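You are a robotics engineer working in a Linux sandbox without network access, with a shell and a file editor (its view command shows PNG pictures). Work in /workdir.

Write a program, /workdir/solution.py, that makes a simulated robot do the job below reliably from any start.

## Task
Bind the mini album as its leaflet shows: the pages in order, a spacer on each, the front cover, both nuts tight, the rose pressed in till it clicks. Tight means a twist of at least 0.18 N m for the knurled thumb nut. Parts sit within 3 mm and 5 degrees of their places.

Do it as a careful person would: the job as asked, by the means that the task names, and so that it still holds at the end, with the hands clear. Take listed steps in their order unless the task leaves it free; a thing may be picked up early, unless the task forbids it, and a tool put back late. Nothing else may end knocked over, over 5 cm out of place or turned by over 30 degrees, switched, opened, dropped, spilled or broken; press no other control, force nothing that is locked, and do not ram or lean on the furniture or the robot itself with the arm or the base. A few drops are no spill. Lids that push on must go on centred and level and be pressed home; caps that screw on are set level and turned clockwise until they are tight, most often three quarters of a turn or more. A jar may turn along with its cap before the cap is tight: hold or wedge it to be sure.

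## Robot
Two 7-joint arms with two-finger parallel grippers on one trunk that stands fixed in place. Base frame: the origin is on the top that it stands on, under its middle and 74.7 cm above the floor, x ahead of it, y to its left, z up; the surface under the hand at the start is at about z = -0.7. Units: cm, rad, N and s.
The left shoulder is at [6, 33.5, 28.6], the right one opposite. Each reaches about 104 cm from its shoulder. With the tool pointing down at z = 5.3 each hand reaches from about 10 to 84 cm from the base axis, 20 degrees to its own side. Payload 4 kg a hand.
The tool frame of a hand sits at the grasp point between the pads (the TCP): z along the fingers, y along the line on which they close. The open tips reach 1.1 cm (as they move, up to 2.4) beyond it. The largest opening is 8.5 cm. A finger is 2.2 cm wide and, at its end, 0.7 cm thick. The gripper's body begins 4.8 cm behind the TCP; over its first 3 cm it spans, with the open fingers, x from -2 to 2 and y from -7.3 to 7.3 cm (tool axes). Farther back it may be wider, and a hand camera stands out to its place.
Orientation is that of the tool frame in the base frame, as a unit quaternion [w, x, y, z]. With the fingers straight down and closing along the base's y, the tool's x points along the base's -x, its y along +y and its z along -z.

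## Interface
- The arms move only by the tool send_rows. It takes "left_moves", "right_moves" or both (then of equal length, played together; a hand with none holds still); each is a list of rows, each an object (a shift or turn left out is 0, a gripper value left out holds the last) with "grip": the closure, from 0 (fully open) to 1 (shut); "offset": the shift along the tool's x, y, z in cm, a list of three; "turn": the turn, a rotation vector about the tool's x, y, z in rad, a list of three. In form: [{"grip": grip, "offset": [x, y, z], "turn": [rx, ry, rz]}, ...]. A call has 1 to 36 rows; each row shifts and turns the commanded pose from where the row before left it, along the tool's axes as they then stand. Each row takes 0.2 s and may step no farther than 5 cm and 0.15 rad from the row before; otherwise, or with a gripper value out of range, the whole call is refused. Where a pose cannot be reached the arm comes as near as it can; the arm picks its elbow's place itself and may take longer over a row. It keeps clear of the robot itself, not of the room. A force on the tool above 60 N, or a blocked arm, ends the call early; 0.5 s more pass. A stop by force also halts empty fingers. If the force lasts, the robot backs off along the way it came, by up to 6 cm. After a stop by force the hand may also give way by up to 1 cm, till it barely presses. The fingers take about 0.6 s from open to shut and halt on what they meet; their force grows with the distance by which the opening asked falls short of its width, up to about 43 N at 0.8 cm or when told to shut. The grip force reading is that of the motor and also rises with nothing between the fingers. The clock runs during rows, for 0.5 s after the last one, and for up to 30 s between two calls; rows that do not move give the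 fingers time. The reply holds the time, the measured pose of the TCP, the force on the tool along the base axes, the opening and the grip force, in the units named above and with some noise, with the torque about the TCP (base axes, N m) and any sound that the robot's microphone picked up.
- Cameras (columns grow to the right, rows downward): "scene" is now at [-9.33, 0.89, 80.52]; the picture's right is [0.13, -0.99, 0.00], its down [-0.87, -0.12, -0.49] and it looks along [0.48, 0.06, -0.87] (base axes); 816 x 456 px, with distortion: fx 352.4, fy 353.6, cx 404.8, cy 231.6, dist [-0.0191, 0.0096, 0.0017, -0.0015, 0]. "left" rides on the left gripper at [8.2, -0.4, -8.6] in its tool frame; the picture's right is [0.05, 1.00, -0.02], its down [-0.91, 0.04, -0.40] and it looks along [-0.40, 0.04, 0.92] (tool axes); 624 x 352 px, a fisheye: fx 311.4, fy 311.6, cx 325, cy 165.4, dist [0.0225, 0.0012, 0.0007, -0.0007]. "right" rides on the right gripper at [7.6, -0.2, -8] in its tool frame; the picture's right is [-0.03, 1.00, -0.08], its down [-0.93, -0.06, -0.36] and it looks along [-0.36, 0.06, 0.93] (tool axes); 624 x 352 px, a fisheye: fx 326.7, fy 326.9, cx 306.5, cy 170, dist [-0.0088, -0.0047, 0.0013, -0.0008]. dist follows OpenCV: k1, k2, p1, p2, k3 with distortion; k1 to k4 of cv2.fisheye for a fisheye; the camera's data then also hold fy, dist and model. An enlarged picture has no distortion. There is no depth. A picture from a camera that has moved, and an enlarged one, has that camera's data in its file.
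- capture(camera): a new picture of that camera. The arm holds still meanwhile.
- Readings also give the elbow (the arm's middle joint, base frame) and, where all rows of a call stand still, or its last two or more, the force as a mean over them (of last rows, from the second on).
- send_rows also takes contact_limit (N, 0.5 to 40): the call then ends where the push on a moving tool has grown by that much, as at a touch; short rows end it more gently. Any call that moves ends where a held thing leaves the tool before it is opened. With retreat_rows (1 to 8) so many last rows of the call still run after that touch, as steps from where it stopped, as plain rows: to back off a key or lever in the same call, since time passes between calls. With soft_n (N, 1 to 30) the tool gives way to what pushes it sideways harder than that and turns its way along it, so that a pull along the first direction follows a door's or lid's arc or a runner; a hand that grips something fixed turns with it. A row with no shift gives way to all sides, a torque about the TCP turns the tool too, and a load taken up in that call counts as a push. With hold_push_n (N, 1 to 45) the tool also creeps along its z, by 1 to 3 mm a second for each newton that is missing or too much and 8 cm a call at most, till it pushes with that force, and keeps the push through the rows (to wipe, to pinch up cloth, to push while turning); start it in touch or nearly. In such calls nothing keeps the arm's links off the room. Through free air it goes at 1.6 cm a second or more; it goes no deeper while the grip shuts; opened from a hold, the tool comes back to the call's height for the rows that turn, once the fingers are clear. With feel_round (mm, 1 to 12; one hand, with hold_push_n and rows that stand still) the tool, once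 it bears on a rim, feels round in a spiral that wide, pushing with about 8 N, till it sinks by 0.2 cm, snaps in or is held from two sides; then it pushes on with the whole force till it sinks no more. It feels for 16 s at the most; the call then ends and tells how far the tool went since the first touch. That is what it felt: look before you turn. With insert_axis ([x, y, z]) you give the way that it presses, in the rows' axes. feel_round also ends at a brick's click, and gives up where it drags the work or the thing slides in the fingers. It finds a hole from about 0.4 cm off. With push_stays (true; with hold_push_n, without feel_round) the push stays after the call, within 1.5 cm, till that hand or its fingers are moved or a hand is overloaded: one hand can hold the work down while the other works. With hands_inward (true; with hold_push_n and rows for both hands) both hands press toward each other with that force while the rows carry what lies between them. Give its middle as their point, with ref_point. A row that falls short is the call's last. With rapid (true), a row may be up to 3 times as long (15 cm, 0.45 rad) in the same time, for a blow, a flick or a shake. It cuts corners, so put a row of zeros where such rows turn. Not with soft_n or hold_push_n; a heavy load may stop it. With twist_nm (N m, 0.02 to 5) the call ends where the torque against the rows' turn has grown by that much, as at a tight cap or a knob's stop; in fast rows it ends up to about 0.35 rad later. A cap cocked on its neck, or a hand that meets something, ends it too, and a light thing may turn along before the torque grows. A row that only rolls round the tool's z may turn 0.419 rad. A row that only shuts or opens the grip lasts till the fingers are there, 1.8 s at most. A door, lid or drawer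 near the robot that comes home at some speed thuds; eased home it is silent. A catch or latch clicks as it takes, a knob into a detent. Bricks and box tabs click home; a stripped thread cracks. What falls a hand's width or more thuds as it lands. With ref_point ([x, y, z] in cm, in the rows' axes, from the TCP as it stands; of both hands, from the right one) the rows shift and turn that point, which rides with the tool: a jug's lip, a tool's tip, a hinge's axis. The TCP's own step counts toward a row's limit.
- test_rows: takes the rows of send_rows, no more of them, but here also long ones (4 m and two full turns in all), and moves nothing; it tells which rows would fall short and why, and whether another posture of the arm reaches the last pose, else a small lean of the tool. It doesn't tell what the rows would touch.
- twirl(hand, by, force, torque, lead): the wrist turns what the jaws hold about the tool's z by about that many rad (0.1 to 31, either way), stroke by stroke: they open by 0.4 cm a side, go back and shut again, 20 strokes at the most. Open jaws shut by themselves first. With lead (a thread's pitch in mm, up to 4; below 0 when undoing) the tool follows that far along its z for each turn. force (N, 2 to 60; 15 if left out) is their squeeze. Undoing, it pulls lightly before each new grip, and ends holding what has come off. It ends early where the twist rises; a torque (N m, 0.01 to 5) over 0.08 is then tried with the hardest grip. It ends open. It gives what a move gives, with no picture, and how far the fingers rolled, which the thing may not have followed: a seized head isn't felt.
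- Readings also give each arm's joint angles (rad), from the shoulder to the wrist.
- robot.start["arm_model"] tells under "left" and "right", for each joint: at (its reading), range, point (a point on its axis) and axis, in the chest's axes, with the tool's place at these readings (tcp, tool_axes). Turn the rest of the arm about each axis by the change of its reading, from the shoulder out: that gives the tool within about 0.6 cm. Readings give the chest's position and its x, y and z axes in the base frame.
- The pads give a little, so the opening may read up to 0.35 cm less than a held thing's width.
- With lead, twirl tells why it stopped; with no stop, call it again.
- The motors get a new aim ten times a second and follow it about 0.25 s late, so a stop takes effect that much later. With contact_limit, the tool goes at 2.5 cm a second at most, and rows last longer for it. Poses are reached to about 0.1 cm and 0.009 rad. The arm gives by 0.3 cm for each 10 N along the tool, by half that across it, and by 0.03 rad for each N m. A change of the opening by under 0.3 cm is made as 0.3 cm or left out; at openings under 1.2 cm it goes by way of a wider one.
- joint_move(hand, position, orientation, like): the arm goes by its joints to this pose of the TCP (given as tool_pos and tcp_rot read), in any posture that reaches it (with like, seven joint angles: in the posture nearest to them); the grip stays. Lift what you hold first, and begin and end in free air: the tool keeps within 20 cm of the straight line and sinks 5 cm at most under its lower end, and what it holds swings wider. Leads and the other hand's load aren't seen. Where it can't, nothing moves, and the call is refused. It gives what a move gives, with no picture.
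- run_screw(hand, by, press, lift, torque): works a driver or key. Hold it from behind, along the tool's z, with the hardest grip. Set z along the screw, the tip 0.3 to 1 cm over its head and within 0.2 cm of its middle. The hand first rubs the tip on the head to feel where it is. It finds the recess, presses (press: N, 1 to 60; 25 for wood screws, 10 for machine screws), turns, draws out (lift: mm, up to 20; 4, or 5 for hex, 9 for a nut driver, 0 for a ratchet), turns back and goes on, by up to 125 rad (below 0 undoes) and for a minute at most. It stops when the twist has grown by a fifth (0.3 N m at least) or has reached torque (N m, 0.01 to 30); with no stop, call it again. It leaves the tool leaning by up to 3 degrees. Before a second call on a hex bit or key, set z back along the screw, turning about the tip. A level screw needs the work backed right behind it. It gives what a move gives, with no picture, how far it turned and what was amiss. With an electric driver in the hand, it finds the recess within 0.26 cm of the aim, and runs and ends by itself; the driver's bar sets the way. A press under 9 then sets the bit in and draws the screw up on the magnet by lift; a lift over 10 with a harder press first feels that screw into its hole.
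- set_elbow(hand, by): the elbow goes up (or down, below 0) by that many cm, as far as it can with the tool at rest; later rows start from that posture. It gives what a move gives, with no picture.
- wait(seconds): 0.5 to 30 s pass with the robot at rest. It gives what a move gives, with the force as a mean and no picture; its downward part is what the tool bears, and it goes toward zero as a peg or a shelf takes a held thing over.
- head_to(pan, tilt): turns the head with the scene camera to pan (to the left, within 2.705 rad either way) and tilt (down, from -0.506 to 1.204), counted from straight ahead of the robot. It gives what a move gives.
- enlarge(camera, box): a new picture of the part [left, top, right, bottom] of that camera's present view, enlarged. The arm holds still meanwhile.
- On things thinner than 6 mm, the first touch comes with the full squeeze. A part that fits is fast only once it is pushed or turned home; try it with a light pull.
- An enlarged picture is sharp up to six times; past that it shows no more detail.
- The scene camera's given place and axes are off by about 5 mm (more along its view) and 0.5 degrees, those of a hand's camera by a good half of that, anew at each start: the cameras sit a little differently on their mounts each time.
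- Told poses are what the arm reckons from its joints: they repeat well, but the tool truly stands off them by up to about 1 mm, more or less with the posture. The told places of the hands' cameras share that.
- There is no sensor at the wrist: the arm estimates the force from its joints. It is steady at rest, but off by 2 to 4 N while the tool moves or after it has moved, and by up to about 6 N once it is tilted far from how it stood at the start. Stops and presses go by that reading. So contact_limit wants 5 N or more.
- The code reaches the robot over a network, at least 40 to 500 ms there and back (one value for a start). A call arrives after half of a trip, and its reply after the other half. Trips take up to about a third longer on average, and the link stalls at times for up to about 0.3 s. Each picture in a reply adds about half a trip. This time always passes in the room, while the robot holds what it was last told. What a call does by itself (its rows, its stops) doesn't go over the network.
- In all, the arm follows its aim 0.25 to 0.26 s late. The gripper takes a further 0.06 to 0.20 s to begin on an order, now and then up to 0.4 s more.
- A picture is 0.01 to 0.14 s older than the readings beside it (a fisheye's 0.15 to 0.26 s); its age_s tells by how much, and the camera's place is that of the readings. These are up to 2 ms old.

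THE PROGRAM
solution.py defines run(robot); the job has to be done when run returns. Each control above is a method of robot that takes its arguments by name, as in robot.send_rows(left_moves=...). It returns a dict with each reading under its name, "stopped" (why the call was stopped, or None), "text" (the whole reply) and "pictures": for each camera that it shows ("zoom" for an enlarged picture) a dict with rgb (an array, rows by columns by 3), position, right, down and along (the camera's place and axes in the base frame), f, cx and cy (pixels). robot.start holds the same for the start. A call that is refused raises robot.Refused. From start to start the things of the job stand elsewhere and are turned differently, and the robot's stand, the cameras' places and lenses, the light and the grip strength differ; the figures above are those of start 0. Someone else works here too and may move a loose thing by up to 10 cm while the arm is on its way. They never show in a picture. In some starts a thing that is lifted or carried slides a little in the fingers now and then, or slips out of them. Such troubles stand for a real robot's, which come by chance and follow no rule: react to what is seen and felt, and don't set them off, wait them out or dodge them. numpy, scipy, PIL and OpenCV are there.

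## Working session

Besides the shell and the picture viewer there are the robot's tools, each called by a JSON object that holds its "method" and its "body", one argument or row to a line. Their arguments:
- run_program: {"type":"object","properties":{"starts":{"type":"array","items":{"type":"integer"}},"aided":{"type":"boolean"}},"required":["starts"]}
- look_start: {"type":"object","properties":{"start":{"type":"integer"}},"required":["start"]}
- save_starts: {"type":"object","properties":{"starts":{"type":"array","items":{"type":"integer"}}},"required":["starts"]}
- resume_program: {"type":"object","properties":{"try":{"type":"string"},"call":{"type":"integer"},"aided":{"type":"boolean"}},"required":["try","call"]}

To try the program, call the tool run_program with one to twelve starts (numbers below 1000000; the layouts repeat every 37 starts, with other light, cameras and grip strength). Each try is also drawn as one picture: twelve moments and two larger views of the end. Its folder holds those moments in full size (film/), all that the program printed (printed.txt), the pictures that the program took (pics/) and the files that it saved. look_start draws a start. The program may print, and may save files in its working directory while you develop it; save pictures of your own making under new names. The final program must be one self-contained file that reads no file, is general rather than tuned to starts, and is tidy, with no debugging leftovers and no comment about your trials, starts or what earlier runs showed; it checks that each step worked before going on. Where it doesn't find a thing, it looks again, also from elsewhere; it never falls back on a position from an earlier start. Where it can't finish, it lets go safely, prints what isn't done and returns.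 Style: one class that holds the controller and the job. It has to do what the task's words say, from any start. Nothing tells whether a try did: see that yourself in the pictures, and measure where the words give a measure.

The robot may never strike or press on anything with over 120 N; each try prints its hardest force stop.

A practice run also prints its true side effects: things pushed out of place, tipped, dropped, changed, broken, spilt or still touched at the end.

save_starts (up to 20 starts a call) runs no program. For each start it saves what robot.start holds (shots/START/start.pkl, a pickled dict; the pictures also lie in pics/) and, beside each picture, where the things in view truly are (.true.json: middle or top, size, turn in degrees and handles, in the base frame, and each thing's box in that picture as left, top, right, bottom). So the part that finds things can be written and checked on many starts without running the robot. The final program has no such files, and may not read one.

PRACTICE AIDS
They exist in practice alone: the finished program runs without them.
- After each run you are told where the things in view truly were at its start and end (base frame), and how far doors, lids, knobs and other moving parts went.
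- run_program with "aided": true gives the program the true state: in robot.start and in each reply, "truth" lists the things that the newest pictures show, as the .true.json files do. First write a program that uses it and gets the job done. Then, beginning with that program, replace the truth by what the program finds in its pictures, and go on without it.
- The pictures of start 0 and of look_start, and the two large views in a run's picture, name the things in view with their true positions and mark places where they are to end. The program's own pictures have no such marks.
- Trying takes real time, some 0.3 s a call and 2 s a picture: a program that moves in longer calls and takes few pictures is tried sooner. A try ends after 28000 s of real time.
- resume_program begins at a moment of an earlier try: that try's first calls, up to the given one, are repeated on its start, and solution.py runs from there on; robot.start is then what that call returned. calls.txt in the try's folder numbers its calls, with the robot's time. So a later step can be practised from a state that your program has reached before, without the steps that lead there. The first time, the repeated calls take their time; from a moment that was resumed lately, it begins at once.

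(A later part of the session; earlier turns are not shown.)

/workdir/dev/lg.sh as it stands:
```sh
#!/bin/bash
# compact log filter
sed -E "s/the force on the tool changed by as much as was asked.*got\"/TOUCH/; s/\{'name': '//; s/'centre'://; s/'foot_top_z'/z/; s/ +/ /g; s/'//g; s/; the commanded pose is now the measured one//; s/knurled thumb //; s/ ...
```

```bash
cd /workdir && sed -n '/checkpoint 13 /,/TROUBLE in is_t/p' runs/020_start83/log.txt | sed 's/q7.*w / w /' | dev/lg.sh 190 | head -36; echo; sed -n '/checkpoint 13 /,/TROUBLE in is_t/p' runs/020_start75/log.txt | grep -v "changed by as much" | sed 's/q7.*w / w /' | dev/lg.sh 170 | grep -v "lined up" | head -58; cat dev/show.py | head -30
```

```text
 538 811.9 ==== checkpoint 13 setting on the second nut 03:50:17 cpu 38
 541 817.3 plan 1 left cost 2.2 side 0.79 lean 0.00 shift -0.0 turn 0.00 [-3.06 -33.42 1.66] [-0.002 -0.004 0.003]
 545 823.0 look_at v130 nut [0.64] None | album: None
 548 826.3 plan 1 right cost 1.4 side 0.79 lean 0.00 shift -0.0 turn 0.00 [-2.61 0.38 5.56] [0.004 -0.012 0.002]
 553 834.6 look_at v133 nut [0.95] [-0.62 -0.27 0.98] [-0.001 0.004 -0.001] | album: [-3.24 0.1 6.53] [0.002 -0.009 0. ]
 557 838.3 look_at v134 nut [0.94] [-0.01 -0.02 -0.05] [-0.001 0.005 -0. ] | album: [-3.25 0.08 6.48] [0.002 -0.004 0. ]
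 559 841.3 lower 1.20 short 0.00 [-0.3, -1.1, 2.7] err [-0.035 -0.027 -0.026]
 560 842.5 shut 2.44 96.6 [-0.4, -1.0, 3.1]
 564 846.1 look_at v135 nut [0.96] [-0.06 -0.03 0. ] [-0.002 -0. 0. ] | album: [1.11 -2.18 9.82] [-0. 0.002 0. ]
 566 847.5 fit v136 POSTS 0.21 [0.01 0.03 -0. ] [-0. -0. 0.]
 568 848.9 fit v137 POSTS 0.28 [0.01 0.05 -0. ] [-0. -0. 0.]
 568 848.9 fit v137 POSTS 0.56 [0.07 0.1 -0. ] [-0. -0. 0.001]
 571 853.8 look_at v138 nut [0.92] [0.02 0.05 -0. ] [0.001 -0.002 0. ] | album: [3.36 -0.02 8.73] [0. 0.001 -0.001]
 572 854.9 lined up [0.05 0.03 0.5 ] [0. -0.006 -0.003]
 573 856.8 lower 1.05 short 0.00 [-1.6, -0.3, 1.1] err [-0.029 -0.003 0.102]
 575 857.9 look_at v139 nut [0.95] [-0.02 -0.03 -0. ] [-0. 0. 0.] | album: [3.23 -0.03 6.94] [-0.002 0. -0.003]
 576 859.0 lower 0.02 short 0.00 [-1.7, 0.4, 1.8] err [-0.019 -0.003 0.122]
 581 863.9 look_at v140 nut [0.8] [0.57 0.02 0.17] [-0.002 0.006 0. ] | album: [3.86 0.02 7.25] [-0.002 0.006 0. ]
 581 863.9 inspect nut [0.57 0.02 0.17] [-0.002 0.006 0. ] [(album, [37.4, 17.0, 7.0], -87.0, [6.2, 7.9], 3), (knurl, [33.9, 22.1, 7.5], -3.0, [6.8, 8.1], 4)]
 581 863.9 ==== checkpoint 14 tightening the second nut 03:52:52 cpu 42
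 584 866.1 look_at v141 nut [0.8] [0.57 0.01 0.71] [-0.003 0.006 0. ] | album: [3.85 0.01 7.23] [-0.003 0.006 0. ]
 584 866.1 inspect nut [0.57 0.01 0.71] [-0.003 0.006 0. ] [(album, [37.4, 17.0, 7.0], -87.0, [6.2, 7.9], 3), (knurl, [33.9, 22.1, 7.5], -3.0, [6.8, 8.1], 4)]
 587 871.6 lower 3.17 short 0.00 [-1.1, -0.9, 2.8] err [-0.002 0.041 0.08 ]
 588 874.5 roll 3.3 -2.50 -> -2.50 w 3.4 0.5 F [-1.0, -0.1, 1.2] Tz 0.2 tips [3.33 -0.01 5.9 ] room 4.3
 589 879.7 roll 2.1 5.00 -> 5.00 w 2.36 15.1 F [-0.1, -6.9, 4.2] Tz 0.59 tips [3.34 -0.37 6.05] room -1.3
 590 885.4 roll 3.3 -5.00 -> -5.00 w 3.36 0.1 F [-0.4, -0.6, -0.5] Tz -0.06 tips [3.33 0.02 5.93] room 4.4
 591 888.4 send_rows [stopped in row 6 (right hand): the held thing left the tool] [-1.6, -0.6, 1.3]
 591 888.4 roll 2.1 5.00 -> 1.89 w 2.16 0.9 F [-1.6, -0.6, 1.3] Tz 0.11 tips [3.11 0.01 5.99] room 4.2
 592 891.1 roll 3.3 -1.89 -> -1.89 w 3.44 0.1 F [4.7, 0.0, 2.6] Tz 0.08 tips [3.71 -0.07 6.36] room 4.7
 593 896.4 roll 2.1 5.00 -> 5.00 w 2.24 0.1 F [-1.2, 0.5, 0.0] Tz 0.15 tips [3.21 -0.04 5.98] room -1.7
 594 902.0 roll 3.3 -5.00 -> -5.00 w 3.32 0.0 F [0.0, -0.9, 0.1] Tz 0.14 tips [3.23 -0.04 6. ] room 4.5
 595 907.5 roll 2.1 5.00 -> 5.00 w 2.16 0.1 F [-0.4, 0.8, -0.3] Tz 0.17 tips [3.14 0.07 6. ] room -1.3
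 596 912.8 roll 3.3 -5.00 -> -5.00 w 3.32 0.1 F [-0.3, -0.2, 0.7] Tz 0.22 tips [3.19 -0.01 6.01] room 4.5
 597 918.1 roll 2.1 5.00 -> 5.00 w 2.12 0.1 F [-0.4, 0.6, 0.4] Tz 0.18 tips [3.18 -0.01 5.97] room -2.3
 598 923.6 roll 3.3 -5.00 -> -5.00 w 3.32 0.1 F [-0.3, -0.3, 0.8] Tz -0.04 tips [3.2 0.07 6.09] room 4.6
 599 929.1 roll 2.1 5.00 -> 5.00 w 2.12 0.0 F [-0.4, -0.8, -0.2] Tz 0.22 tips [3.1 0.03 6. ] room -1.0

 577 998.7 ==== checkpoint 13 setting on the second nut 03:54:59 cpu 46
 580 1003.1 plan 1 left cost 1.7 side 0.79 lean 0.00 shift -0.0 turn 0.00 [-2.9 0.37 4.89] [-0.001 -0.011 0.003]
 584 1010.7 look_at v144 nut [0.92, 0.33] [-0.44 -0.38 1.67] [-0.001 0.003 -0.001] | album: [-3.36 -0.01 6.56] [-0.001 -0.007 0.002]
 588 1015.0 look_at v145 nut [0.93] [0.02 -0.02 0.02] [0.001 0.003 -0. ] | album: [-3.34 -0.03 6.58] [-0.001 -0.004 0.002]
 590 1018.4 lower 1.20 short 0.00 [-0.5, 0.6, 0.3] err [-0.011 -0.037 -0.028]
 591 1019.8 shut 2.37 66.0 [-0.7, 0.7, 0.8]
 595 1024.3 look_at v146 nut [0.96, 0.28, 0.27] [-0.05 -0.05 0. ] [-0.001 -0.001 0. ] | album: [1.15 -2.13 9.77] [0. -0. 0.002]
 597 1026.1 fit v147 POSTS 0.21 [-0.06 0.03 0.01] [-0. 0. -0.002]
 599 1027.8 fit v148 POSTS 0.34 [0.02 0.03 0. ] [-0. -0. 0.]
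 602 1033.4 look_at v149 nut [0.97, 0.25] [0.01 0.01 0.01] [-0.003 0.002 0. ] | album: [3.3 0.02 8.83] [-0.002 0.002 0.002]
 605 1038.6 lower 1.05 short 0.68 [-1.7, -0.1, -0.2] err [0. 0. 0.]
 607 1039.8 look_at v150 nut [0.64] [-0.12 -0.1 -0.02] [0.01 -0.02 -0. ] | album: [3.31 -0.09 7.6 ] [0.005 -0.022 -0.003]
 610 1042.8 look_at v151 nut [0.67, 0.3] [0. 0.01 -0.02] [0.011 -0.019 -0. ] | album: [3.27 0.05 8.77] [0.021 -0.009 0.008]
 613 1047.7 lower 1.05 short 0.71 [-1.2, 0.0, -1.2] err [0. 0. 0.]
 615 1048.9 look_at v152 nut [0.74] [-0.12 0. -0.01] [0.008 -0.015 -0. ] | album: [3.2 -0.05 7.65] [0.011 -0.018 -0.002]
 618 1052.0 look_at v153 nut [0.76, 0.34, 0.23] [0.03 0.03 -0.01] [0.024 -0.023 -0. ] | album: [3.33 0.08 8.92] [0.027 -0.018 -0.004]
 621 1057.0 lower 1.05 short 0.78 [-0.7, 0.7, -0.6] err [0. 0. 0.]
 623 1058.3 look_at v154 nut [0.63, 0.29, 0.26] [-0.06 -0.1 -0.01] [0.012 -0.019 -0. ] | album: [3.3 -0.04 7.71] [0.008 -0.017 0.003]
 626 1061.3 look_at v155 nut [0.76, 0.29] [-0.03 0.02 0. ] [0.024 -0.016 0. ] | album: [3.22 0. 8.77] [0.032 -0.008 0.003]
 629 1066.1 lower 1.05 short 0.76 [-0.9, 0.3, -1.7] err [0. 0. 0.]
 631 1067.4 look_at v156 nut [0.73, 0.31, 0.25] [-0.07 -0.09 -0. ] [0.026 -0.016 0. ] | album: [3.22 -0.06 7.7 ] [0.029 -0.019 -0.003]
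 634 1070.5 look_at v157 nut [0.87, 0.39] [-0.01 0.02 0.01] [0.028 -0.02 0. ] | album: [3.26 0.03 8.87] [0.033 -0.01 0.006]
 637 1075.7 lower 1.05 short 0.73 [-0.6, 1.1, -0.7] err [0. 0. 0.]
 639 1077.0 look_at v158 nut [0.68, 0.35, 0.29] [-0.05 -0.1 -0.01] [0.013 -0.009 0. ] | album: [3.26 -0.1 7.67] [0.012 -0.008 0. ]
 642 1079.9 look_at v159 nut [0.68, 0.38, 0.27] [-0.03 0.01 -0. ] [0.023 -0.014 0. ] | album: [3.33 0. 8.85] [0.021 -0.005 0.001]
 645 1085.1 lower 1.05 short 0.68 [-1.7, 1.0, 0.3] err [0. 0. 0.]
 647 1086.4 look_at v160 nut [0.61, 0.38, 0.19] [-0.13 -0.06 0. ] [0.019 -0.015 -0. ] | album: [3.21 -0.15 7.63] [0.017 -0.019 -0.001]
 647 1086.4 TROUBLE in thread the nut doesnt go onto the posts
 651 1094.1 lower 3.01 short 0.28 [-0.6, 0.4, -2.3] err [0. 0. 0.]
 657 1102.9 look_at v161 nut [] None | album: None
 661 1111.1 look_at v162 nut [] None | album: None
 665 1117.0 look_at v163 nut [] None | album: None
 665 1117.0 inspect nut None [(album, [29.5, -19.7, 6.5], -109.0, [5.8, 7.2], 1), (knurl, [28.1, -13.6, 6.8], 104.0, [6.2, 7.3], 0)]
 668 1120.7 plan 1 right cost 1.9 side -0.79 lean 0.00 shift 0.0 turn 0.00 [-2.44 0.6 5.29] [-0.001 -0.012 0.004]
 672 1129.0 look_at v166 nut [0.88] [-0.48 -0.42 1.81] [0.002 0.004 -0. ] | album: [-2.94 0.18 7.09] [0.001 -0.008 0.004]
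 676 1133.3 look_at v167 nut [0.93] [-0.01 -0. 0.01] [0.001 0.003 0. ] | album: [-2.95 0.18 7.1 ] [0.002 -0.005 0.004]
 678 1136.8 lower 1.20 short 0.00 [-3.6, 0.0, -1.0] err [0.033 0.007 -0.026]
 679 1138.0 shut 2.48 65.5 [-3.4, 0.1, -0.6]
 683 1142.0 look_at v168 nut [0.95, 0.33] [-0.02 0.04 -0.01] [0.004 0.005 0. ] | album: [1.22 2.15 9.82] [0.007 0.008 0.004]
 685 1143.9 fit v169 POSTS 0.19 [0.04 0.08 0. ] [-0. 0. -0.001]
 687 1145.7 fit v170 POSTS 0.08 [0.03 -0.1 -0. ] [0. 0. -0.004]
 690 1151.5 look_at v171 nut [0.95] [-0. 0.02 -0.01] [0.004 0.005 0. ] | album: [3.33 -0.01 8.82] [0.002 0.009 0.004]
 692 1154.8 lower 1.05 short 0.00 [-2.5, 2.1, 1.1] err [0.008 -0.023 0.144]
 694 1156.1 look_at v172 nut [0.93] [-0.01 -0.04 -0.02] [-0. 0.001 -0. ] | album: [3.33 -0.06 7.07] [-0.001 0.001 0.004]
 695 1157.5 lower 0.02 short 0.00 [-2.0, 2.1, 1.7] err [-0.012 -0.033 0.164]
 700 1162.8 look_at v173 nut [0.91] [0.03 -0.05 -0.05] [-0.001 -0.001 0. ] | album: [3.35 -0.05 7.13] [-0.001 -0.001 0. ]
 700 1162.8 inspect nut [0.03 -0.05 -0.05] [-0.001 -0.001 0. ] [(album, [35.1, -21.3, 6.5], -113.0, [5.8, 7.3], 1), (knurl, [34.1, -15.1, 6.8], 103.0, [6.2, 7.3], 0)]
 700 1162.8 ==== checkpoint 14 tightening the second nut 04:12:06 cpu 56
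 703 1165.5 look_at v174 nut [0.92] [0.01 -0.04 0.48] [-0. -0. 0.] | album: [3.34 -0.04 7.1 ] [-0. -0. 0.]
 703 1165.5 inspect nut [0.01 -0.04 0.48] [-0. -0. 0.] [(album, [35.1, -21.3, 6.5], -113.0, [5.8, 7.3], 1), (knurl, [34.1, -15.1, 6.8], 103.0, [6.2, 7.3], 0)]
 706 1175.4 lower 3.08 short 0.00 [-2.7, 1.4, -1.3] err [-0.021 -0.011 0.005]
 707 1178.2 roll 3.4 -2.50 -> -2.50 w 3.37 0.1 F [-2.2, -0.9, -0.7] Tz -0.17 tips [3.39 0.01 6.03] room 4.4
 708 1183.2 send_rows [stopped in row 14 (right hand): the held thing left the tool] [-3.1, -0.7, 1.6]
 708 1183.2 roll 2.2 5.00 -> 5.01 w 2.0 0.0 F [-3.1, -0.7, 1.6] Tz -0.15 tips [3.38 0.02 6.02] room 1.5
 709 1188.1 roll 3.4 -5.01 -> -5.01 w 3.4 0.1 F [-4.4, -0.9, -1.2] Tz 0.02 tips [3.47 0.1 6.13] room 4.6
 710 1193.1 roll 2.2 5.00 -> 5.00 w 2.18 0.1 F [-4.5, 0.6, -0.1] Tz -0.12 tips [3.34 0.09 5.99] room 1.5
 711 1197.9 roll 3.4 -5.00 -> -5.00 w 3.4 0.2 F [-3.1, 1.4, -1.6] Tz -0.02 tips [3.41 -0.02 6.04] room 4.4
 712 1203.0 roll 2.2 5.00 -> 5.00 w 2.18 0.0 F [-3.4, 1.1, -0.6] Tz -0.06 tips [3.4 0.1 6.02] room 0.6
exec(open('/workdir/dev/lib.py').read())
def load_view(run,i,st=None):
    st=st or pickle.load(open(run+'/store.pkl','rb')); e=st[i]
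    v=view_of({**e['pic'],'rgb':cv2.imread(run+'/v%03d.png'%i)[:,:,::-1]},e['corr'],e['white'])
    if e['camera']!='scene': v.hidden=behind_fingers(v,e['tool'],e['opening'])
    return v,e
if __name__=='__main__' and len(sys.argv)>3:
    run=glob.glob('/workdir/runs/'+sys.argv[1])[-1]; size=int(sys.argv[2]); st=pickle.load(open(run+'/store.pkl','rb')); ims=[]
    for a in sys.argv[3:]:
        v,e=load_view(run,int(a)%len(st),st); F=sorted(e['fits'],key=lambda f:-f[2])[:1]
        im=overlay(v,[(globals()[f[0]],f[1],e['scale']) for f in F]); k=size/im.shape[1]
        im=cv2.resize(im,None,fx=k,fy=k,interpolation=cv2.INTER_AREA); cv2.putText(im,a+' '+' '.join('%.2f'%f[2] for f in F),(3,16),0,.55,(255,255,0),2); ims.append(im)
    tile(ims,min(len(ims),1600//size))
```

```bash
cd /workdir && for r in runs/020_*; do echo "== $r"; awk '/checkpoint/{s=$5" "$9" "$10} /catch/{print s, $0}' $r/log.txt; sed -n '/checkpoint 10 /,/checkpoint 11 /p' $r/log.txt | grep -E "POSTS|lower 0\.|look_at" | tail -n +4 | head -5 | tail -n 5| sed 's/\] \[[^]]*\] \[[^]]*\] | album:/]/' | dev/lg.sh 120; done; python3 dev/odd.py '020_start102' | tail -n 22 | cut -c1-150
```

```text
== runs/020_start102
 416 659.3 fit v106 POSTS 1.00 [0. -0.04 0.03] [-0. -0. 0.001]
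 419 662.5 look_at v107 front cover [0.82, 0.82] [-0.05 0.03 8.2 ] [0.003 -0.002 0.003]
 423 667.1 look_at v108 front cover [0.83, 0.83] [-0.02 0.01 6.29] [0.002 -0. 0.003]
 424 669.4 lower 0.72 short 0.00 [-0.4, -0.9, 1.8] err [0.023 -0.013 0.1 ]
 429 674.3 look_at v109 front cover [0.95] [-0.03 -0.01 5.68] [0.033 -0.002 0.004]
== runs/020_start105
8 purple page  368  521.8  catch: threaded at try 2
 426 600.4 fit v108 POSTS 1.00 [-0. -0.03 0.05] [-0. -0. 0.003]
 429 603.2 look_at v109 front cover [0.82, 0.82] [-0.01 0.03 8.23] [-0.002 -0.002 -0. ]
 433 607.6 look_at v110 front cover [0.8, 0.79] [-0.02 -0.02 6.34] [-0.002 -0.001 0. ]
 434 609.6 lower 0.73 short 0.00 [0.6, -1.2, 2.3] err [0.017 -0.016 0.123]
 439 614.0 look_at v111 front cover [0.85] [0.02 -0.01 5.74] [0.03 0.001 -0.001]
== runs/020_start50
 414 611.7 fit v106 POSTS 0.97 [-0. -0. 0.03] [-0. -0. -0.001]
 417 614.8 look_at v107 front cover [0.94] [-0.01 -0. 7.87] [0. -0.001 -0.004]
 421 619.1 look_at v108 front cover [0.96] [0.05 0. 5.99] [0. 0.001 -0.004]
 422 621.1 lower 0.65 short 0.00 [-0.9, -2.3, 5.0] err [0.056 -0.071 0.264]
 427 626.2 look_at v109 front cover [0.96] [0.08 -0.02 5.74] [0.068 0.001 -0.004]
== runs/020_start56
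 406 568.5 fit v105 POSTS 1.00 [0.01 -0.04 0.03] [-0. 0. -0.]
 409 571.4 look_at v106 front cover [0.79, 0.81] [-0.04 0.04 7.88] [0.003 0.002 0.005]
 413 575.5 look_at v107 front cover [0.83, 0.82] [0.04 0.01 5.98] [0.001 0.001 -0.002]
 414 577.5 lower 0.67 short 0.00 [0.4, 0.0, 1.6] err [0.005 -0. 0.07 ]
 419 582.4 look_at v108 front cover [0.84, 0.86] [0.05 -0.01 5.48] [0.037 0.004 -0.005]
== runs/020_start75
 441 728.0 fit v113 POSTS 0.98 [0. -0.03 0.07] [-0. -0. 0.001]
 444 731.4 look_at v114 front cover [0.83, 0.81] [-0.03 0.01 8.05] [0.006 -0. 0.001]
 448 736.2 look_at v115 front cover [0.81, 0.81] [0.02 -0.05 6.09] [-0.003 0.001 0.001]
 449 738.5 lower 0.64 short 0.00 [0.0, 1.0, 3.5] err [0.011 -0.049 0.241]
 454 743.5 look_at v116 front cover [0.84, 0.84] [0.03 -0.07 5.61] [0.034 0. 0.001]
== runs/020_start79
 404 652.4 fit v103 POSTS 1.00 [-0.02 0. 0.06] [-0. -0. 0.001]
 407 655.8 look_at v104 front cover [0.91] [-0.01 0.01 8.26] [0.001 -0. 0.003]
 411 660.7 look_at v105 front cover [0.92] [-0.02 -0.04 6.37] [0.001 -0.001 0.003]
 412 663.1 lower 0.73 short 0.00 [-1.0, -1.5, 4.2] err [-0.04 0.012 0.092]
 417 668.6 look_at v106 front cover [0.92] [-0.06 -0.01 5.82] [0.035 -0. 0.003]
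== runs/020_start83
10 front cover  443  633.6  catch: threaded at try 2
 425 612.9 fit v108 POSTS 0.97 [0. -0.08 0.05] [0. 0. -0.]
 428 615.7 look_at v109 front cover [0.84, 0.84] [0.02 0.05 7.96] [0.003 0.001 -0. ]
 432 619.9 look_at v110 front cover [0.83, 0.82] [-0.07 -0.04 6.03] [0.001 0.001 -0. ]
 434 623.5 lower 0.66 short 0.36 [1.6, -0.4, 1.5] err [0. 0. 0.]
 437 625.8 look_at v111 front cover [0.84, 0.84] [0.05 0. 7.94] [-0.002 0.003 -0.003]
== runs/020_start95
 433 664.4 fit v110 POSTS 1.00 [0.01 -0. 0.05] [-0. -0. -0.002]
 436 667.4 look_at v111 front cover [0.88] [-0.08 -0.02 7.84] [-0.004 0.001 0.004]
 440 671.8 look_at v112 front cover [0.91] [-0.01 -0. 6.01] [-0.004 0.001 0.004]
 441 673.8 lower 0.66 short 0.00 [-1.5, 1.1, 2.6] err [0.027 0.02 0.113]
 446 678.5 look_at v113 front cover [0.92] [0.06 -0.04 5.55] [0.038 0.003 -0.004]
--- 020_start102
 # 0 red page
 67 126.6 plan 1 right cost 25.7 side 1.57 lean 0.30 shift -0.0 turn 0.00 [-4.89 35.5 0.66] [-0.002 -0.002 0. ]
 ( 0 red page took 80 s)
 # 3 spacer
 200 334.9 look_at v52 spacer [0.73] [0.01 0.03 0.07] [0.006 -0.005 0.001] | album: [0.01 0.03 2.17] [0.006 -0.005 0.001]
 # 5 spacer
 266 431.5 look_at v69 spacer [0.82] [0.01 0.03 0.06] [0.005 -0.005 -0.002] | album: [0.01 0.03 3.21] [0.005 -0.005 -0.002]
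 # 9 spacer
 397 630.0 look_at v101 spacer [0.86] [0.01 -0.01 0.07] [0.013 0.001 0.004] | album: [0.01 -0.01 5.32] [0.013 0.001 0.004]
 # 12 tightening the first nut
 488 827.3 is_tight True 0.14
 # 14 tightening the second nut
 554 984.3 is_tight True -0.08
 # 15 trying the first nut again
 598 1033.4 GIVING UP a place is out of reach
 598 1033.4 ==== checkpoint end 03:59:58 cpu 38
```

```bash
cd /workdir && grep -B3 -A7 "None | album" runs/020_start105/log.txt | grep -E "look_at|plan" | head -6 | dev/lg.sh 150; grep -B3 -A7 "v44 spacer" runs/020_start50/log.txt | grep -E "look_at|plan" | dev/lg.sh 150; python3 dev/show.py 020_start83 400 118 130 120 115 && cp dev/a.png dev/b.png; python3 dev/show.py 020_start50 520 107 108 109
```

```text
 158 233.7 plan 4 right cost 7.9 side 3.14 lean 0.00 shift -0.0 turn 0.00 [8.64 -35.69 -0.79] [0.001 0.007 0.302]
 162 240.4 look_at v43 spacer [1.0] [0.95 -0.73 1.37] [-0.002 -0.004 0.004] | album: [9.77 -36.11 0.58] [-0.001 0.002 0.306]
 166 244.4 look_at v44 spacer [0.53, 0.14] None | album: None
 170 251.6 plan 4 left cost 8.0 side 0.00 lean 0.00 shift 0.0 turn 0.00 [4.97 -36.82 -0.83] [0.001 0.006 0.304]
 177 262.6 look_at v46 spacer [1.0] [0.87 -0.77 1.37] [0.007 -0.002 0.001] | album: [6.04 -37.29 0.54] [0.008 0.005 0.306]
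 181 266.9 look_at v47 spacer [1.0, 0.58] [0.02 -0.01 0.01] [-0.004 -0.001 -0. ] | album: [6.06 -37.29 0.55] [0.004 0.003 0.306]
 158 245.5 plan 4 left cost 4.8 side 0.00 lean 0.00 shift 0.0 turn 0.00 [-5.42 -34.06 1. ] [-0.001 -0. 0.064]
 162 252.6 look_at v43 spacer [1.0] [-0.07 -1.03 -0.45] [0. -0.007 -0.002] | album: [-5.43 -35.09 0.56] [-0.001 -0.007 0.062]
 166 256.9 look_at v44 spacer [0.43] None | album: None
 170 264.1 plan 4 left cost 5.1 side 0.00 lean 0.00 shift 0.0 turn 0.00 [-0.57 -35.28 0.75] [0.001 -0.004 0.04 ]
 174 271.1 look_at v46 spacer [1.0] [-0.15 -0.95 -0.18] [0. -0.004 0.001] | album: [-0.68 -36.24 0.57] [0.002 -0.007 0.041]
 178 275.4 look_at v47 spacer [1.0] [-0.02 -0.02 -0.06] [-0. 0.005 -0.001] | album: [-0.7 -36.25 0.51] [0.001 -0.003 0.04 ]
 185 287.2 look_at v48 spacer [0.98] [-0.03 -0.04 0. ] [-0.002 -0.004 -0.002] | album: [-2.98 -3.02 9.58] [-0.002 -0.002 0.004]
```

View /workdir/dev/b.png

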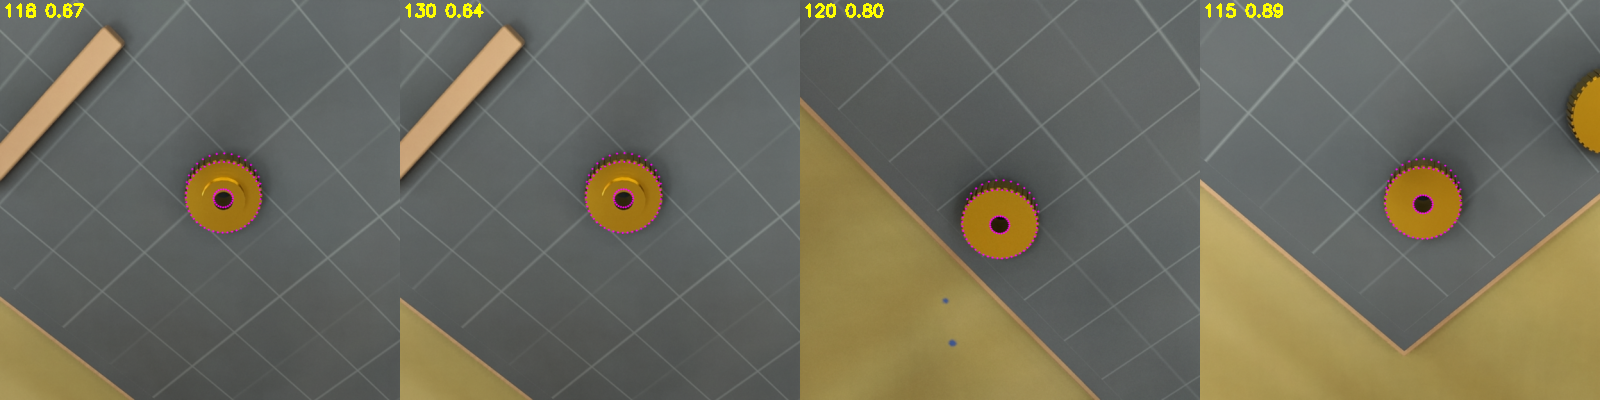

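```bash
cd /workdir && for r in runs/0{10,11,12,13,18,19,20}_*; do awk -v r=${r#runs/} '/checkpoint/{s=$5" "$9" "$10} /  shut/{t=$2; g=$4" "$5; n++} /left the tool/&&!/row [0-9][0-9] /{printf "%s pick %d step %s: %s after %.1f s (t=%.0f), shut %s\n", r, n, s, $3, $2-t, $2, g}' $r/log.txt; done; sed -n '/checkpoint 15 /,$p' runs/020_start102/log.txt | head -5 | cut -c1-150; sed -n '/checkpoint 12 /,/checkpoint 15 /p' runs/020_start102/log.txt | grep -E "plan|roll" | sed 's/ w .*room/ room/' | awk 'NR<4||/plan/||(NR>19&&NR<23)' | cut -c1-120
```

```text
011_start0 pick 6 step purple  : send_rows after 2.9 s (t=544), shut 3.0 42.6
013_start1 pick 8 step 6  : joint_move after 3.8 s (t=439), shut 2.28 73.0
013_start5 pick 13 step 12  : send_rows after 2.5 s (t=803), shut 2.52 40.5
018_start1 pick 2 step 1 spacer 02:01:13: joint_move after 4.1 s (t=168), shut 2.09 72.4
019_start66 pick 7 step 6 blue page: joint_move after 5.2 s (t=485), shut 2.28 46.7
020_start75 pick 7 step 6 blue page: joint_move after 3.4 s (t=448), shut 2.29 65.7
020_start75 pick 13 step 11 first nut: send_rows after 2.8 s (t=793), shut 2.37 65.8
020_start79 pick 13 step 13 second nut: joint_move after 5.0 s (t=866), shut 2.52 29.4
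020_start83 pick 6 step 5 spacer 03:33:58: joint_move after 5.4 s (t=358), shut 2.08 96.7
020_start83 pick 13 step 11 first nut: joint_move after 4.4 s (t=663), shut 2.4 96.7
020_start83 pick 15 step 14 nut 03:52:52: send_rows after 45.9 s (t=888), shut 2.44 96.6
020_start95 pick 5 step 4 green page: send_rows after 2.6 s (t=346), shut 2.92 91.7
020_start95 pick 14 step 13 second nut: joint_move after 4.7 s (t=857), shut 2.44 91.5
 559  991.0  ==== checkpoint 15 trying the first nut again 03:59:17 cpu 37
 563 1001.8  look_at v130 nut [0.9] [ 0.    0.04 -0.08] [-0.002 -0.001  0.   ] | album: [-3.39  0.04  6.66] [-0.002 -0.001  0.   ]
 563 1001.8  inspect nut [ 0.    0.04 -0.08] [-0.002 -0.001  0.   ] [('album', [27.0, 13.4, 6.0], -82.0, [5.4, 6.7], 0), ('knurl', [22.9, 18.4, 6.4], 
 568 1006.3  look_at v131 nut [0.91] [ 0.    0.04 -0.08] [-0.002 -0.001  0.   ] | album: [-3.39  0.04  6.67] [-0.002 -0.001  0.   ]
 568 1006.3  inspect nut [ 0.    0.04 -0.08] [-0.002 -0.001  0.   ] [('album', [27.0, 13.4, 6.0], -82.0, [5.4, 6.7], 0), ('knurl', [22.9, 18.4, 6.4], 
 468  733.9  roll 3.4 -2.50 -> -2.50 q7 1.90 q3 -0.95 room 4.4
 469  739.4  roll 2.2 5.00 -> 5.00 q7 -1.82 q3 1.08 room -9.2
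 470  744.7  roll 3.4 -5.00 -> -5.00 q7 1.81 q3 -1.13 room 4.4
 490  831.3  roll 3.4 -2.50 -> -2.50 q7 -0.59 q3 -0.94 room 7.1
 495  837.7  plan 1 left cost 4.2 side 0.79 lean 0.00 shift -0.0 turn 0.00 [ -7.27 -45.64   0.41] [ 0.001 -0.003 -0.001]
 534  896.8  roll 3.4 -2.50 -> -2.50 q7 -1.88 q3 0.73 room 4.4
```

```bash
cd /workdir && cat dev/lib.py | head -60; ls dev shots | tr '\n' ' ' | cut -c1-1500
```

```text
import sys,time,glob; sys.path.insert(0,'/workdir/dev')
from cam import truth,start,pickle,matframe
exec(''.join(open(f).read() for f in sorted(glob.glob('/workdir/src/[a-z]_*.py'))))
np.set_printoptions(precision=3,suppress=True,linewidth=170)
def true_album(s):
    c,R,sc=matframe(s%37); M=frame(c); M[:3,:3]=R; return M@frame((-1.85*sc,0,0.3)),sc
def tile(ims,cols):
    H=max(i.shape[0] for i in ims);W=max(i.shape[1] for i in ims); M=np.zeros((-(-len(ims)//cols)*H,cols*W,3),np.uint8)
    for k,i in enumerate(ims): M[k//cols*H:k//cols*H+i.shape[0],k%cols*W:k%cols*W+i.shape[1]]=np.clip(i,0,255)
    cv2.imwrite('/workdir/dev/a.png',M[:,:,::-1])
NAMES={'red page':'red album','orange page':'orange album','green page':'green album','blue page':'blue album','purple page':'purple album','front cover':'album front','spacer':'spine spacer','nut':'knurled','rose':'resin'}
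def true_poses(s,name,T=None):
    kind=THINGS[name][0]; sc=matframe(s%37)[2]; out=[]
    for t in (T or truth(s%37)):
        if t['name'].startswith(NAMES[name]):
            c=np.array(t['centre'],float); c[2]=t['foot_top_z'][0]+kind.thickness*sc
            out.append(frame(c,(0,0,np.radians(t['yaw']+90)))@frame(-sc*kind.middle))
    return out
def overlay(view,items,k=1):
    im=cv2.resize(np.clip(view.rgb,0,255).astype(np.uint8),None,fx=k,fy=k)
    for kind,pose,sc in items:
        e=drawn_edges(view,kind,pose,sc)
        for p in project(view,apply(pose,e[:,:3])):
            if np.abs(p).max()<5000: cv2.circle(im,tuple(np.round(((p+.5)*k-.5)*16).astype(int).tolist()),16,(255,0,255),-1,cv2.LINE_AA,4)
    return im
dev: C0.pkl C0r.pkl CL.pkl CR.pkl a.png b.png base.py c1.py c2.py c3.py c4.py c5.py cam.py dims.py e1.py e2.py ed.py f1.py f2.py f3.py f4.py f5.py full.py hook.py k1.py l1.py lg.sh lib.py m.png m.py mk.py mont.py nonut.py o.py odd.py q.py show.py src_bak1 src_bak2 t.py t2.py t3.py t4.py x1.py  shots: 0 1 10 103 11 111 12 13 14 15 16 17 18 19 2 20 21 22 23 24 25 26 27 28 29 3 30 31 32 33 34 35 36 37 370000 38 4 5 6 66 7 74 75 8 9 999999 
```

```bash
cd /workdir && ls -la src && grep -n "    def " src/f_job.py | awk '{print $3}' | cut -d'(' -f1 | tr '\n' ' '; echo; sed -n '/def plan_grasp/,/def look_at_load/p' src/f_job.py; cat dev/t4.py | head -40
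```

```text
total 80
drwxr-xr-x 2 agent agent  4096 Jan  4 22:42 .
drwxr-xr-x 8 agent agent  4096 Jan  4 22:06 ..
-rw-r--r-- 1 agent agent  2061 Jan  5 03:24 a_geom.py
-rw-r--r-- 1 agent agent  5599 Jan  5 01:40 b_arm.py
-rw-r--r-- 1 agent agent  3899 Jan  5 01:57 c_see.py
-rw-r--r-- 1 agent agent  7740 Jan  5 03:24 d_draw.py
-rw-r--r-- 1 agent agent  8659 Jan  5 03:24 e_find.py
-rw-r--r-- 1 agent agent 34407 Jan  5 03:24 f_job.py
__init__ call tool joints opening seat_pose look turn_head clearance gaps cleared postures route swing arrived travel park go_over reach_over play slide roll lower push open_to find_album read_leaflet calibrate survey lying search plan_grasp misgiving look_at whereabouts approach pick_up look_at_load line_up carry_beside shift_album find_posts thread release inspect press_on lay_in twist is_tight tighten enter_bezel press_rose put_down back_off persist stand_clear steps bind 
    def plan_grasp(self, kind, poses, seat):
        """The easiest way to take one of the things at these poses and set it on its seat, or None."""
        turns = {1: [0], 2: [0, np.pi], 0: np.arange(4) * np.pi / 2 if kind is NUT else [0]}[kind.symmetry]
        ways = np.array([apart(pose, self.bench) for pose in poses])
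        best = SimpleNamespace(cost=np.inf)
        for (drawback, grasp), hand in product(grasps(kind, self.scale), HANDS):
            if drawback > best.cost:
                break
            goals = [self.seat_pose(seat, hand) @ yawed(turn) for turn in turns]
            joints, strain = self.postures(hand, [pose @ grasp for pose in (*poses, *goals)])
            picks, places = np.split(joints.reshape(-1, 7), [2 * len(poses)])
            pick_cost, place_cost = np.split(strain.ravel(), [2 * len(poses)])
            pick_cost += np.repeat([self.misgiving(hand, pose @ grasp) for pose in poses], 2)
            pick_cost += np.repeat(0.5 * (ways - ways.min()), 2) + np.abs(picks - self.joints(hand)).max(1)
            cost = drawback + pick_cost[:, None] + place_cost + 2 * np.abs(picks[:, None] - places).max(2)
            i, j = np.unravel_index(cost.argmin(), cost.shape)
            if cost[i, j] < best.cost:
                best = SimpleNamespace(cost=cost[i, j], hand=hand, grasp=grasp, pose=poses[i // 2], joints=picks[i],
                                       turn=turns[j // 2])
        return best if np.isfinite(best.cost) else None

    def misgiving(self, hand, tool):
        """A cost for a grasp that is like those that have come to nothing in this step."""
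        return sum(3 * (hand == other_hand) + 4 * (tool[:3, 1] @ other[:3, 1]) ** 4
                   for other_hand, other in self.attempted if apart(tool, other) < 1.8)

    def look_at(self, name, guess, reach, swing, play, needed=LIKELY):
        """The thing of that name that the hand's camera sees nearest to the guess, or None."""
        kind = THINGS[name][0]
        view = self.look(self.hand, guess @ frame(self.scale * kind.middle), self.scale * kind.half + reach)
        most = 2 if reach > 2 and kind.symmetry != 1 else 1
        found = find(view, name, guess, self.scale, reach, swing, play, most, needed)
        return min(found, key=lambda seen: apart(seen.pose, guess), default=None)

    def whereabouts(self, name, mistaken):
        for found in self.search(name):
            poses = [pose for pose, _ in found if all(apart(pose, other) > 1.5 for other in mistaken)]
            if poses:
                return poses
        raise Trouble(f"no {name} is to be seen within reach")

    def approach(self, name, seat):
        """Brings a hand over a loose thing of that name; gives the plan of the grasp."""
        kind = THINGS[name][0]
        mistaken, seen = [], None
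        for _ in range(10):
            poses = [seen.pose] if seen else self.whereabouts(name, mistaken)
            plan, seen = self.plan_grasp(kind, poses, seat), None
            if plan is None:
                mistaken += poses
                continue
            self.attempted.append((plan.hand, plan.pose @ plan.grasp))
            self.travel(plan.hand, plan.joints, self.cleared(plan.pose @ plan.grasp))
            self.open_to(FULL_OPENING)
            seen = self.look_at(name, plan.pose, 3, 0.2, (1, 1, 0.05 if kind.symmetry else 0.005, 0.1), SURE)
            if not seen:
                mistaken.append(plan.pose)
            elif apart(seen.pose, plan.pose) < 2:
                plan.pose = seen.pose
                return plan
        raise Trouble(f"the {name} isn't where it was seen")

    def pick_up(self, name, plan):
        kind = THINGS[name][0]
        width = self.scale * kind.width
        self.last_seen = apply(plan.pose, self.scale * kind.middle)
        self.open_to(width + (1.4 if kind.symmetry == 1 else 0.8))
        self.slide(raised(plan.pose @ plan.grasp, 2))
        play = (0.5, 0.1, 0.05, 0.1) if kind.symmetry else (0.5, 0.1, 0.005, 0.001)
        seen = self.look_at(name, plan.pose, 1, 0.1, play)
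        if not seen:
            raise Trouble(f"the {name} is no longer where it was")
        pose = levelled(seen.pose, self.scale * kind.grip) if tilt_of(seen.pose) < 0.03 else seen.pose
        self.slide(raised(pose @ plan.grasp, 1.2))
        short = self.lower(1.2, 6)
        if short > 0.25:
            raise Trouble(f"the fingers met something above the {name}")
        if short > 0:
            self.slide(raised(self.aim, 0.1))
        self.open_to(0)
        if abs(self.opening() - width) > (1.2 if kind is PAGE else 0.5):
            raise Trouble(f"the fingers didn't get the {name}")
        self.load = SimpleNamespace(name=name, kind=kind, width=self.opening(), hold=inverse(self.tool()) @ pose,
                                    home=pose, turn=plan.turn)
        self.slide(self.cleared(self.aim), 1.0)

    # ------------------------------------------------------------ putting a part in

    def look_at_load(self):
import sys; sys.path.insert(0,'dev')
from cam import *
SP=[];NU=[];LF=[]
for s in range(37):
    c,R,sc=matframe(s); T=truth(s); yaw=np.degrees(np.arctan2(R[1,0],R[0,0]))
    o=f"{s} "
    for t in T:
        n=t['name']; p=np.array(t['centre'])
        m=R.T@(p-c)
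        if n.startswith('spine'): SP.append([*m[:2],(t['yaw']+90-yaw+90)%180-90])
        if n.startswith('knur'): NU.append(m)
        if 'leaflet' in n: LF.append([m[0]-t['size'][1]/2,m[0],m[1],t['yaw']+90-yaw,t['size'][0]/sc,t['foot_top_z'][1]-c[2]])
        if 'page' in n or 'front' in n:
            l=R.T@(p-[6,33,0]); r=R.T@(p-[6,-33,0]); dl=np.hypot(*l[:2]);dr=np.hypot(*r[:2])
            if min(dl,dr)<26.5: o+=f" {n[:3]}: L({l[0]:.0f},{l[1]:.0f}) {dl:.0f} R({r[0]:.0f},{r[1]:.0f}) {dr:.0f};"
    if len(o)>4: print(o)
np.set_printoptions(precision=1,suppress=True)
for A in(SP,NU,LF): print(np.min(A,0),np.max(A,0))
print(np.sort(np.array(SP)[:,2]).round().astype(int)[[0,1,2,3,4,-5,-4,-3,-2,-1]], np.sort(np.array(SP)[:,0])[-8:])
```

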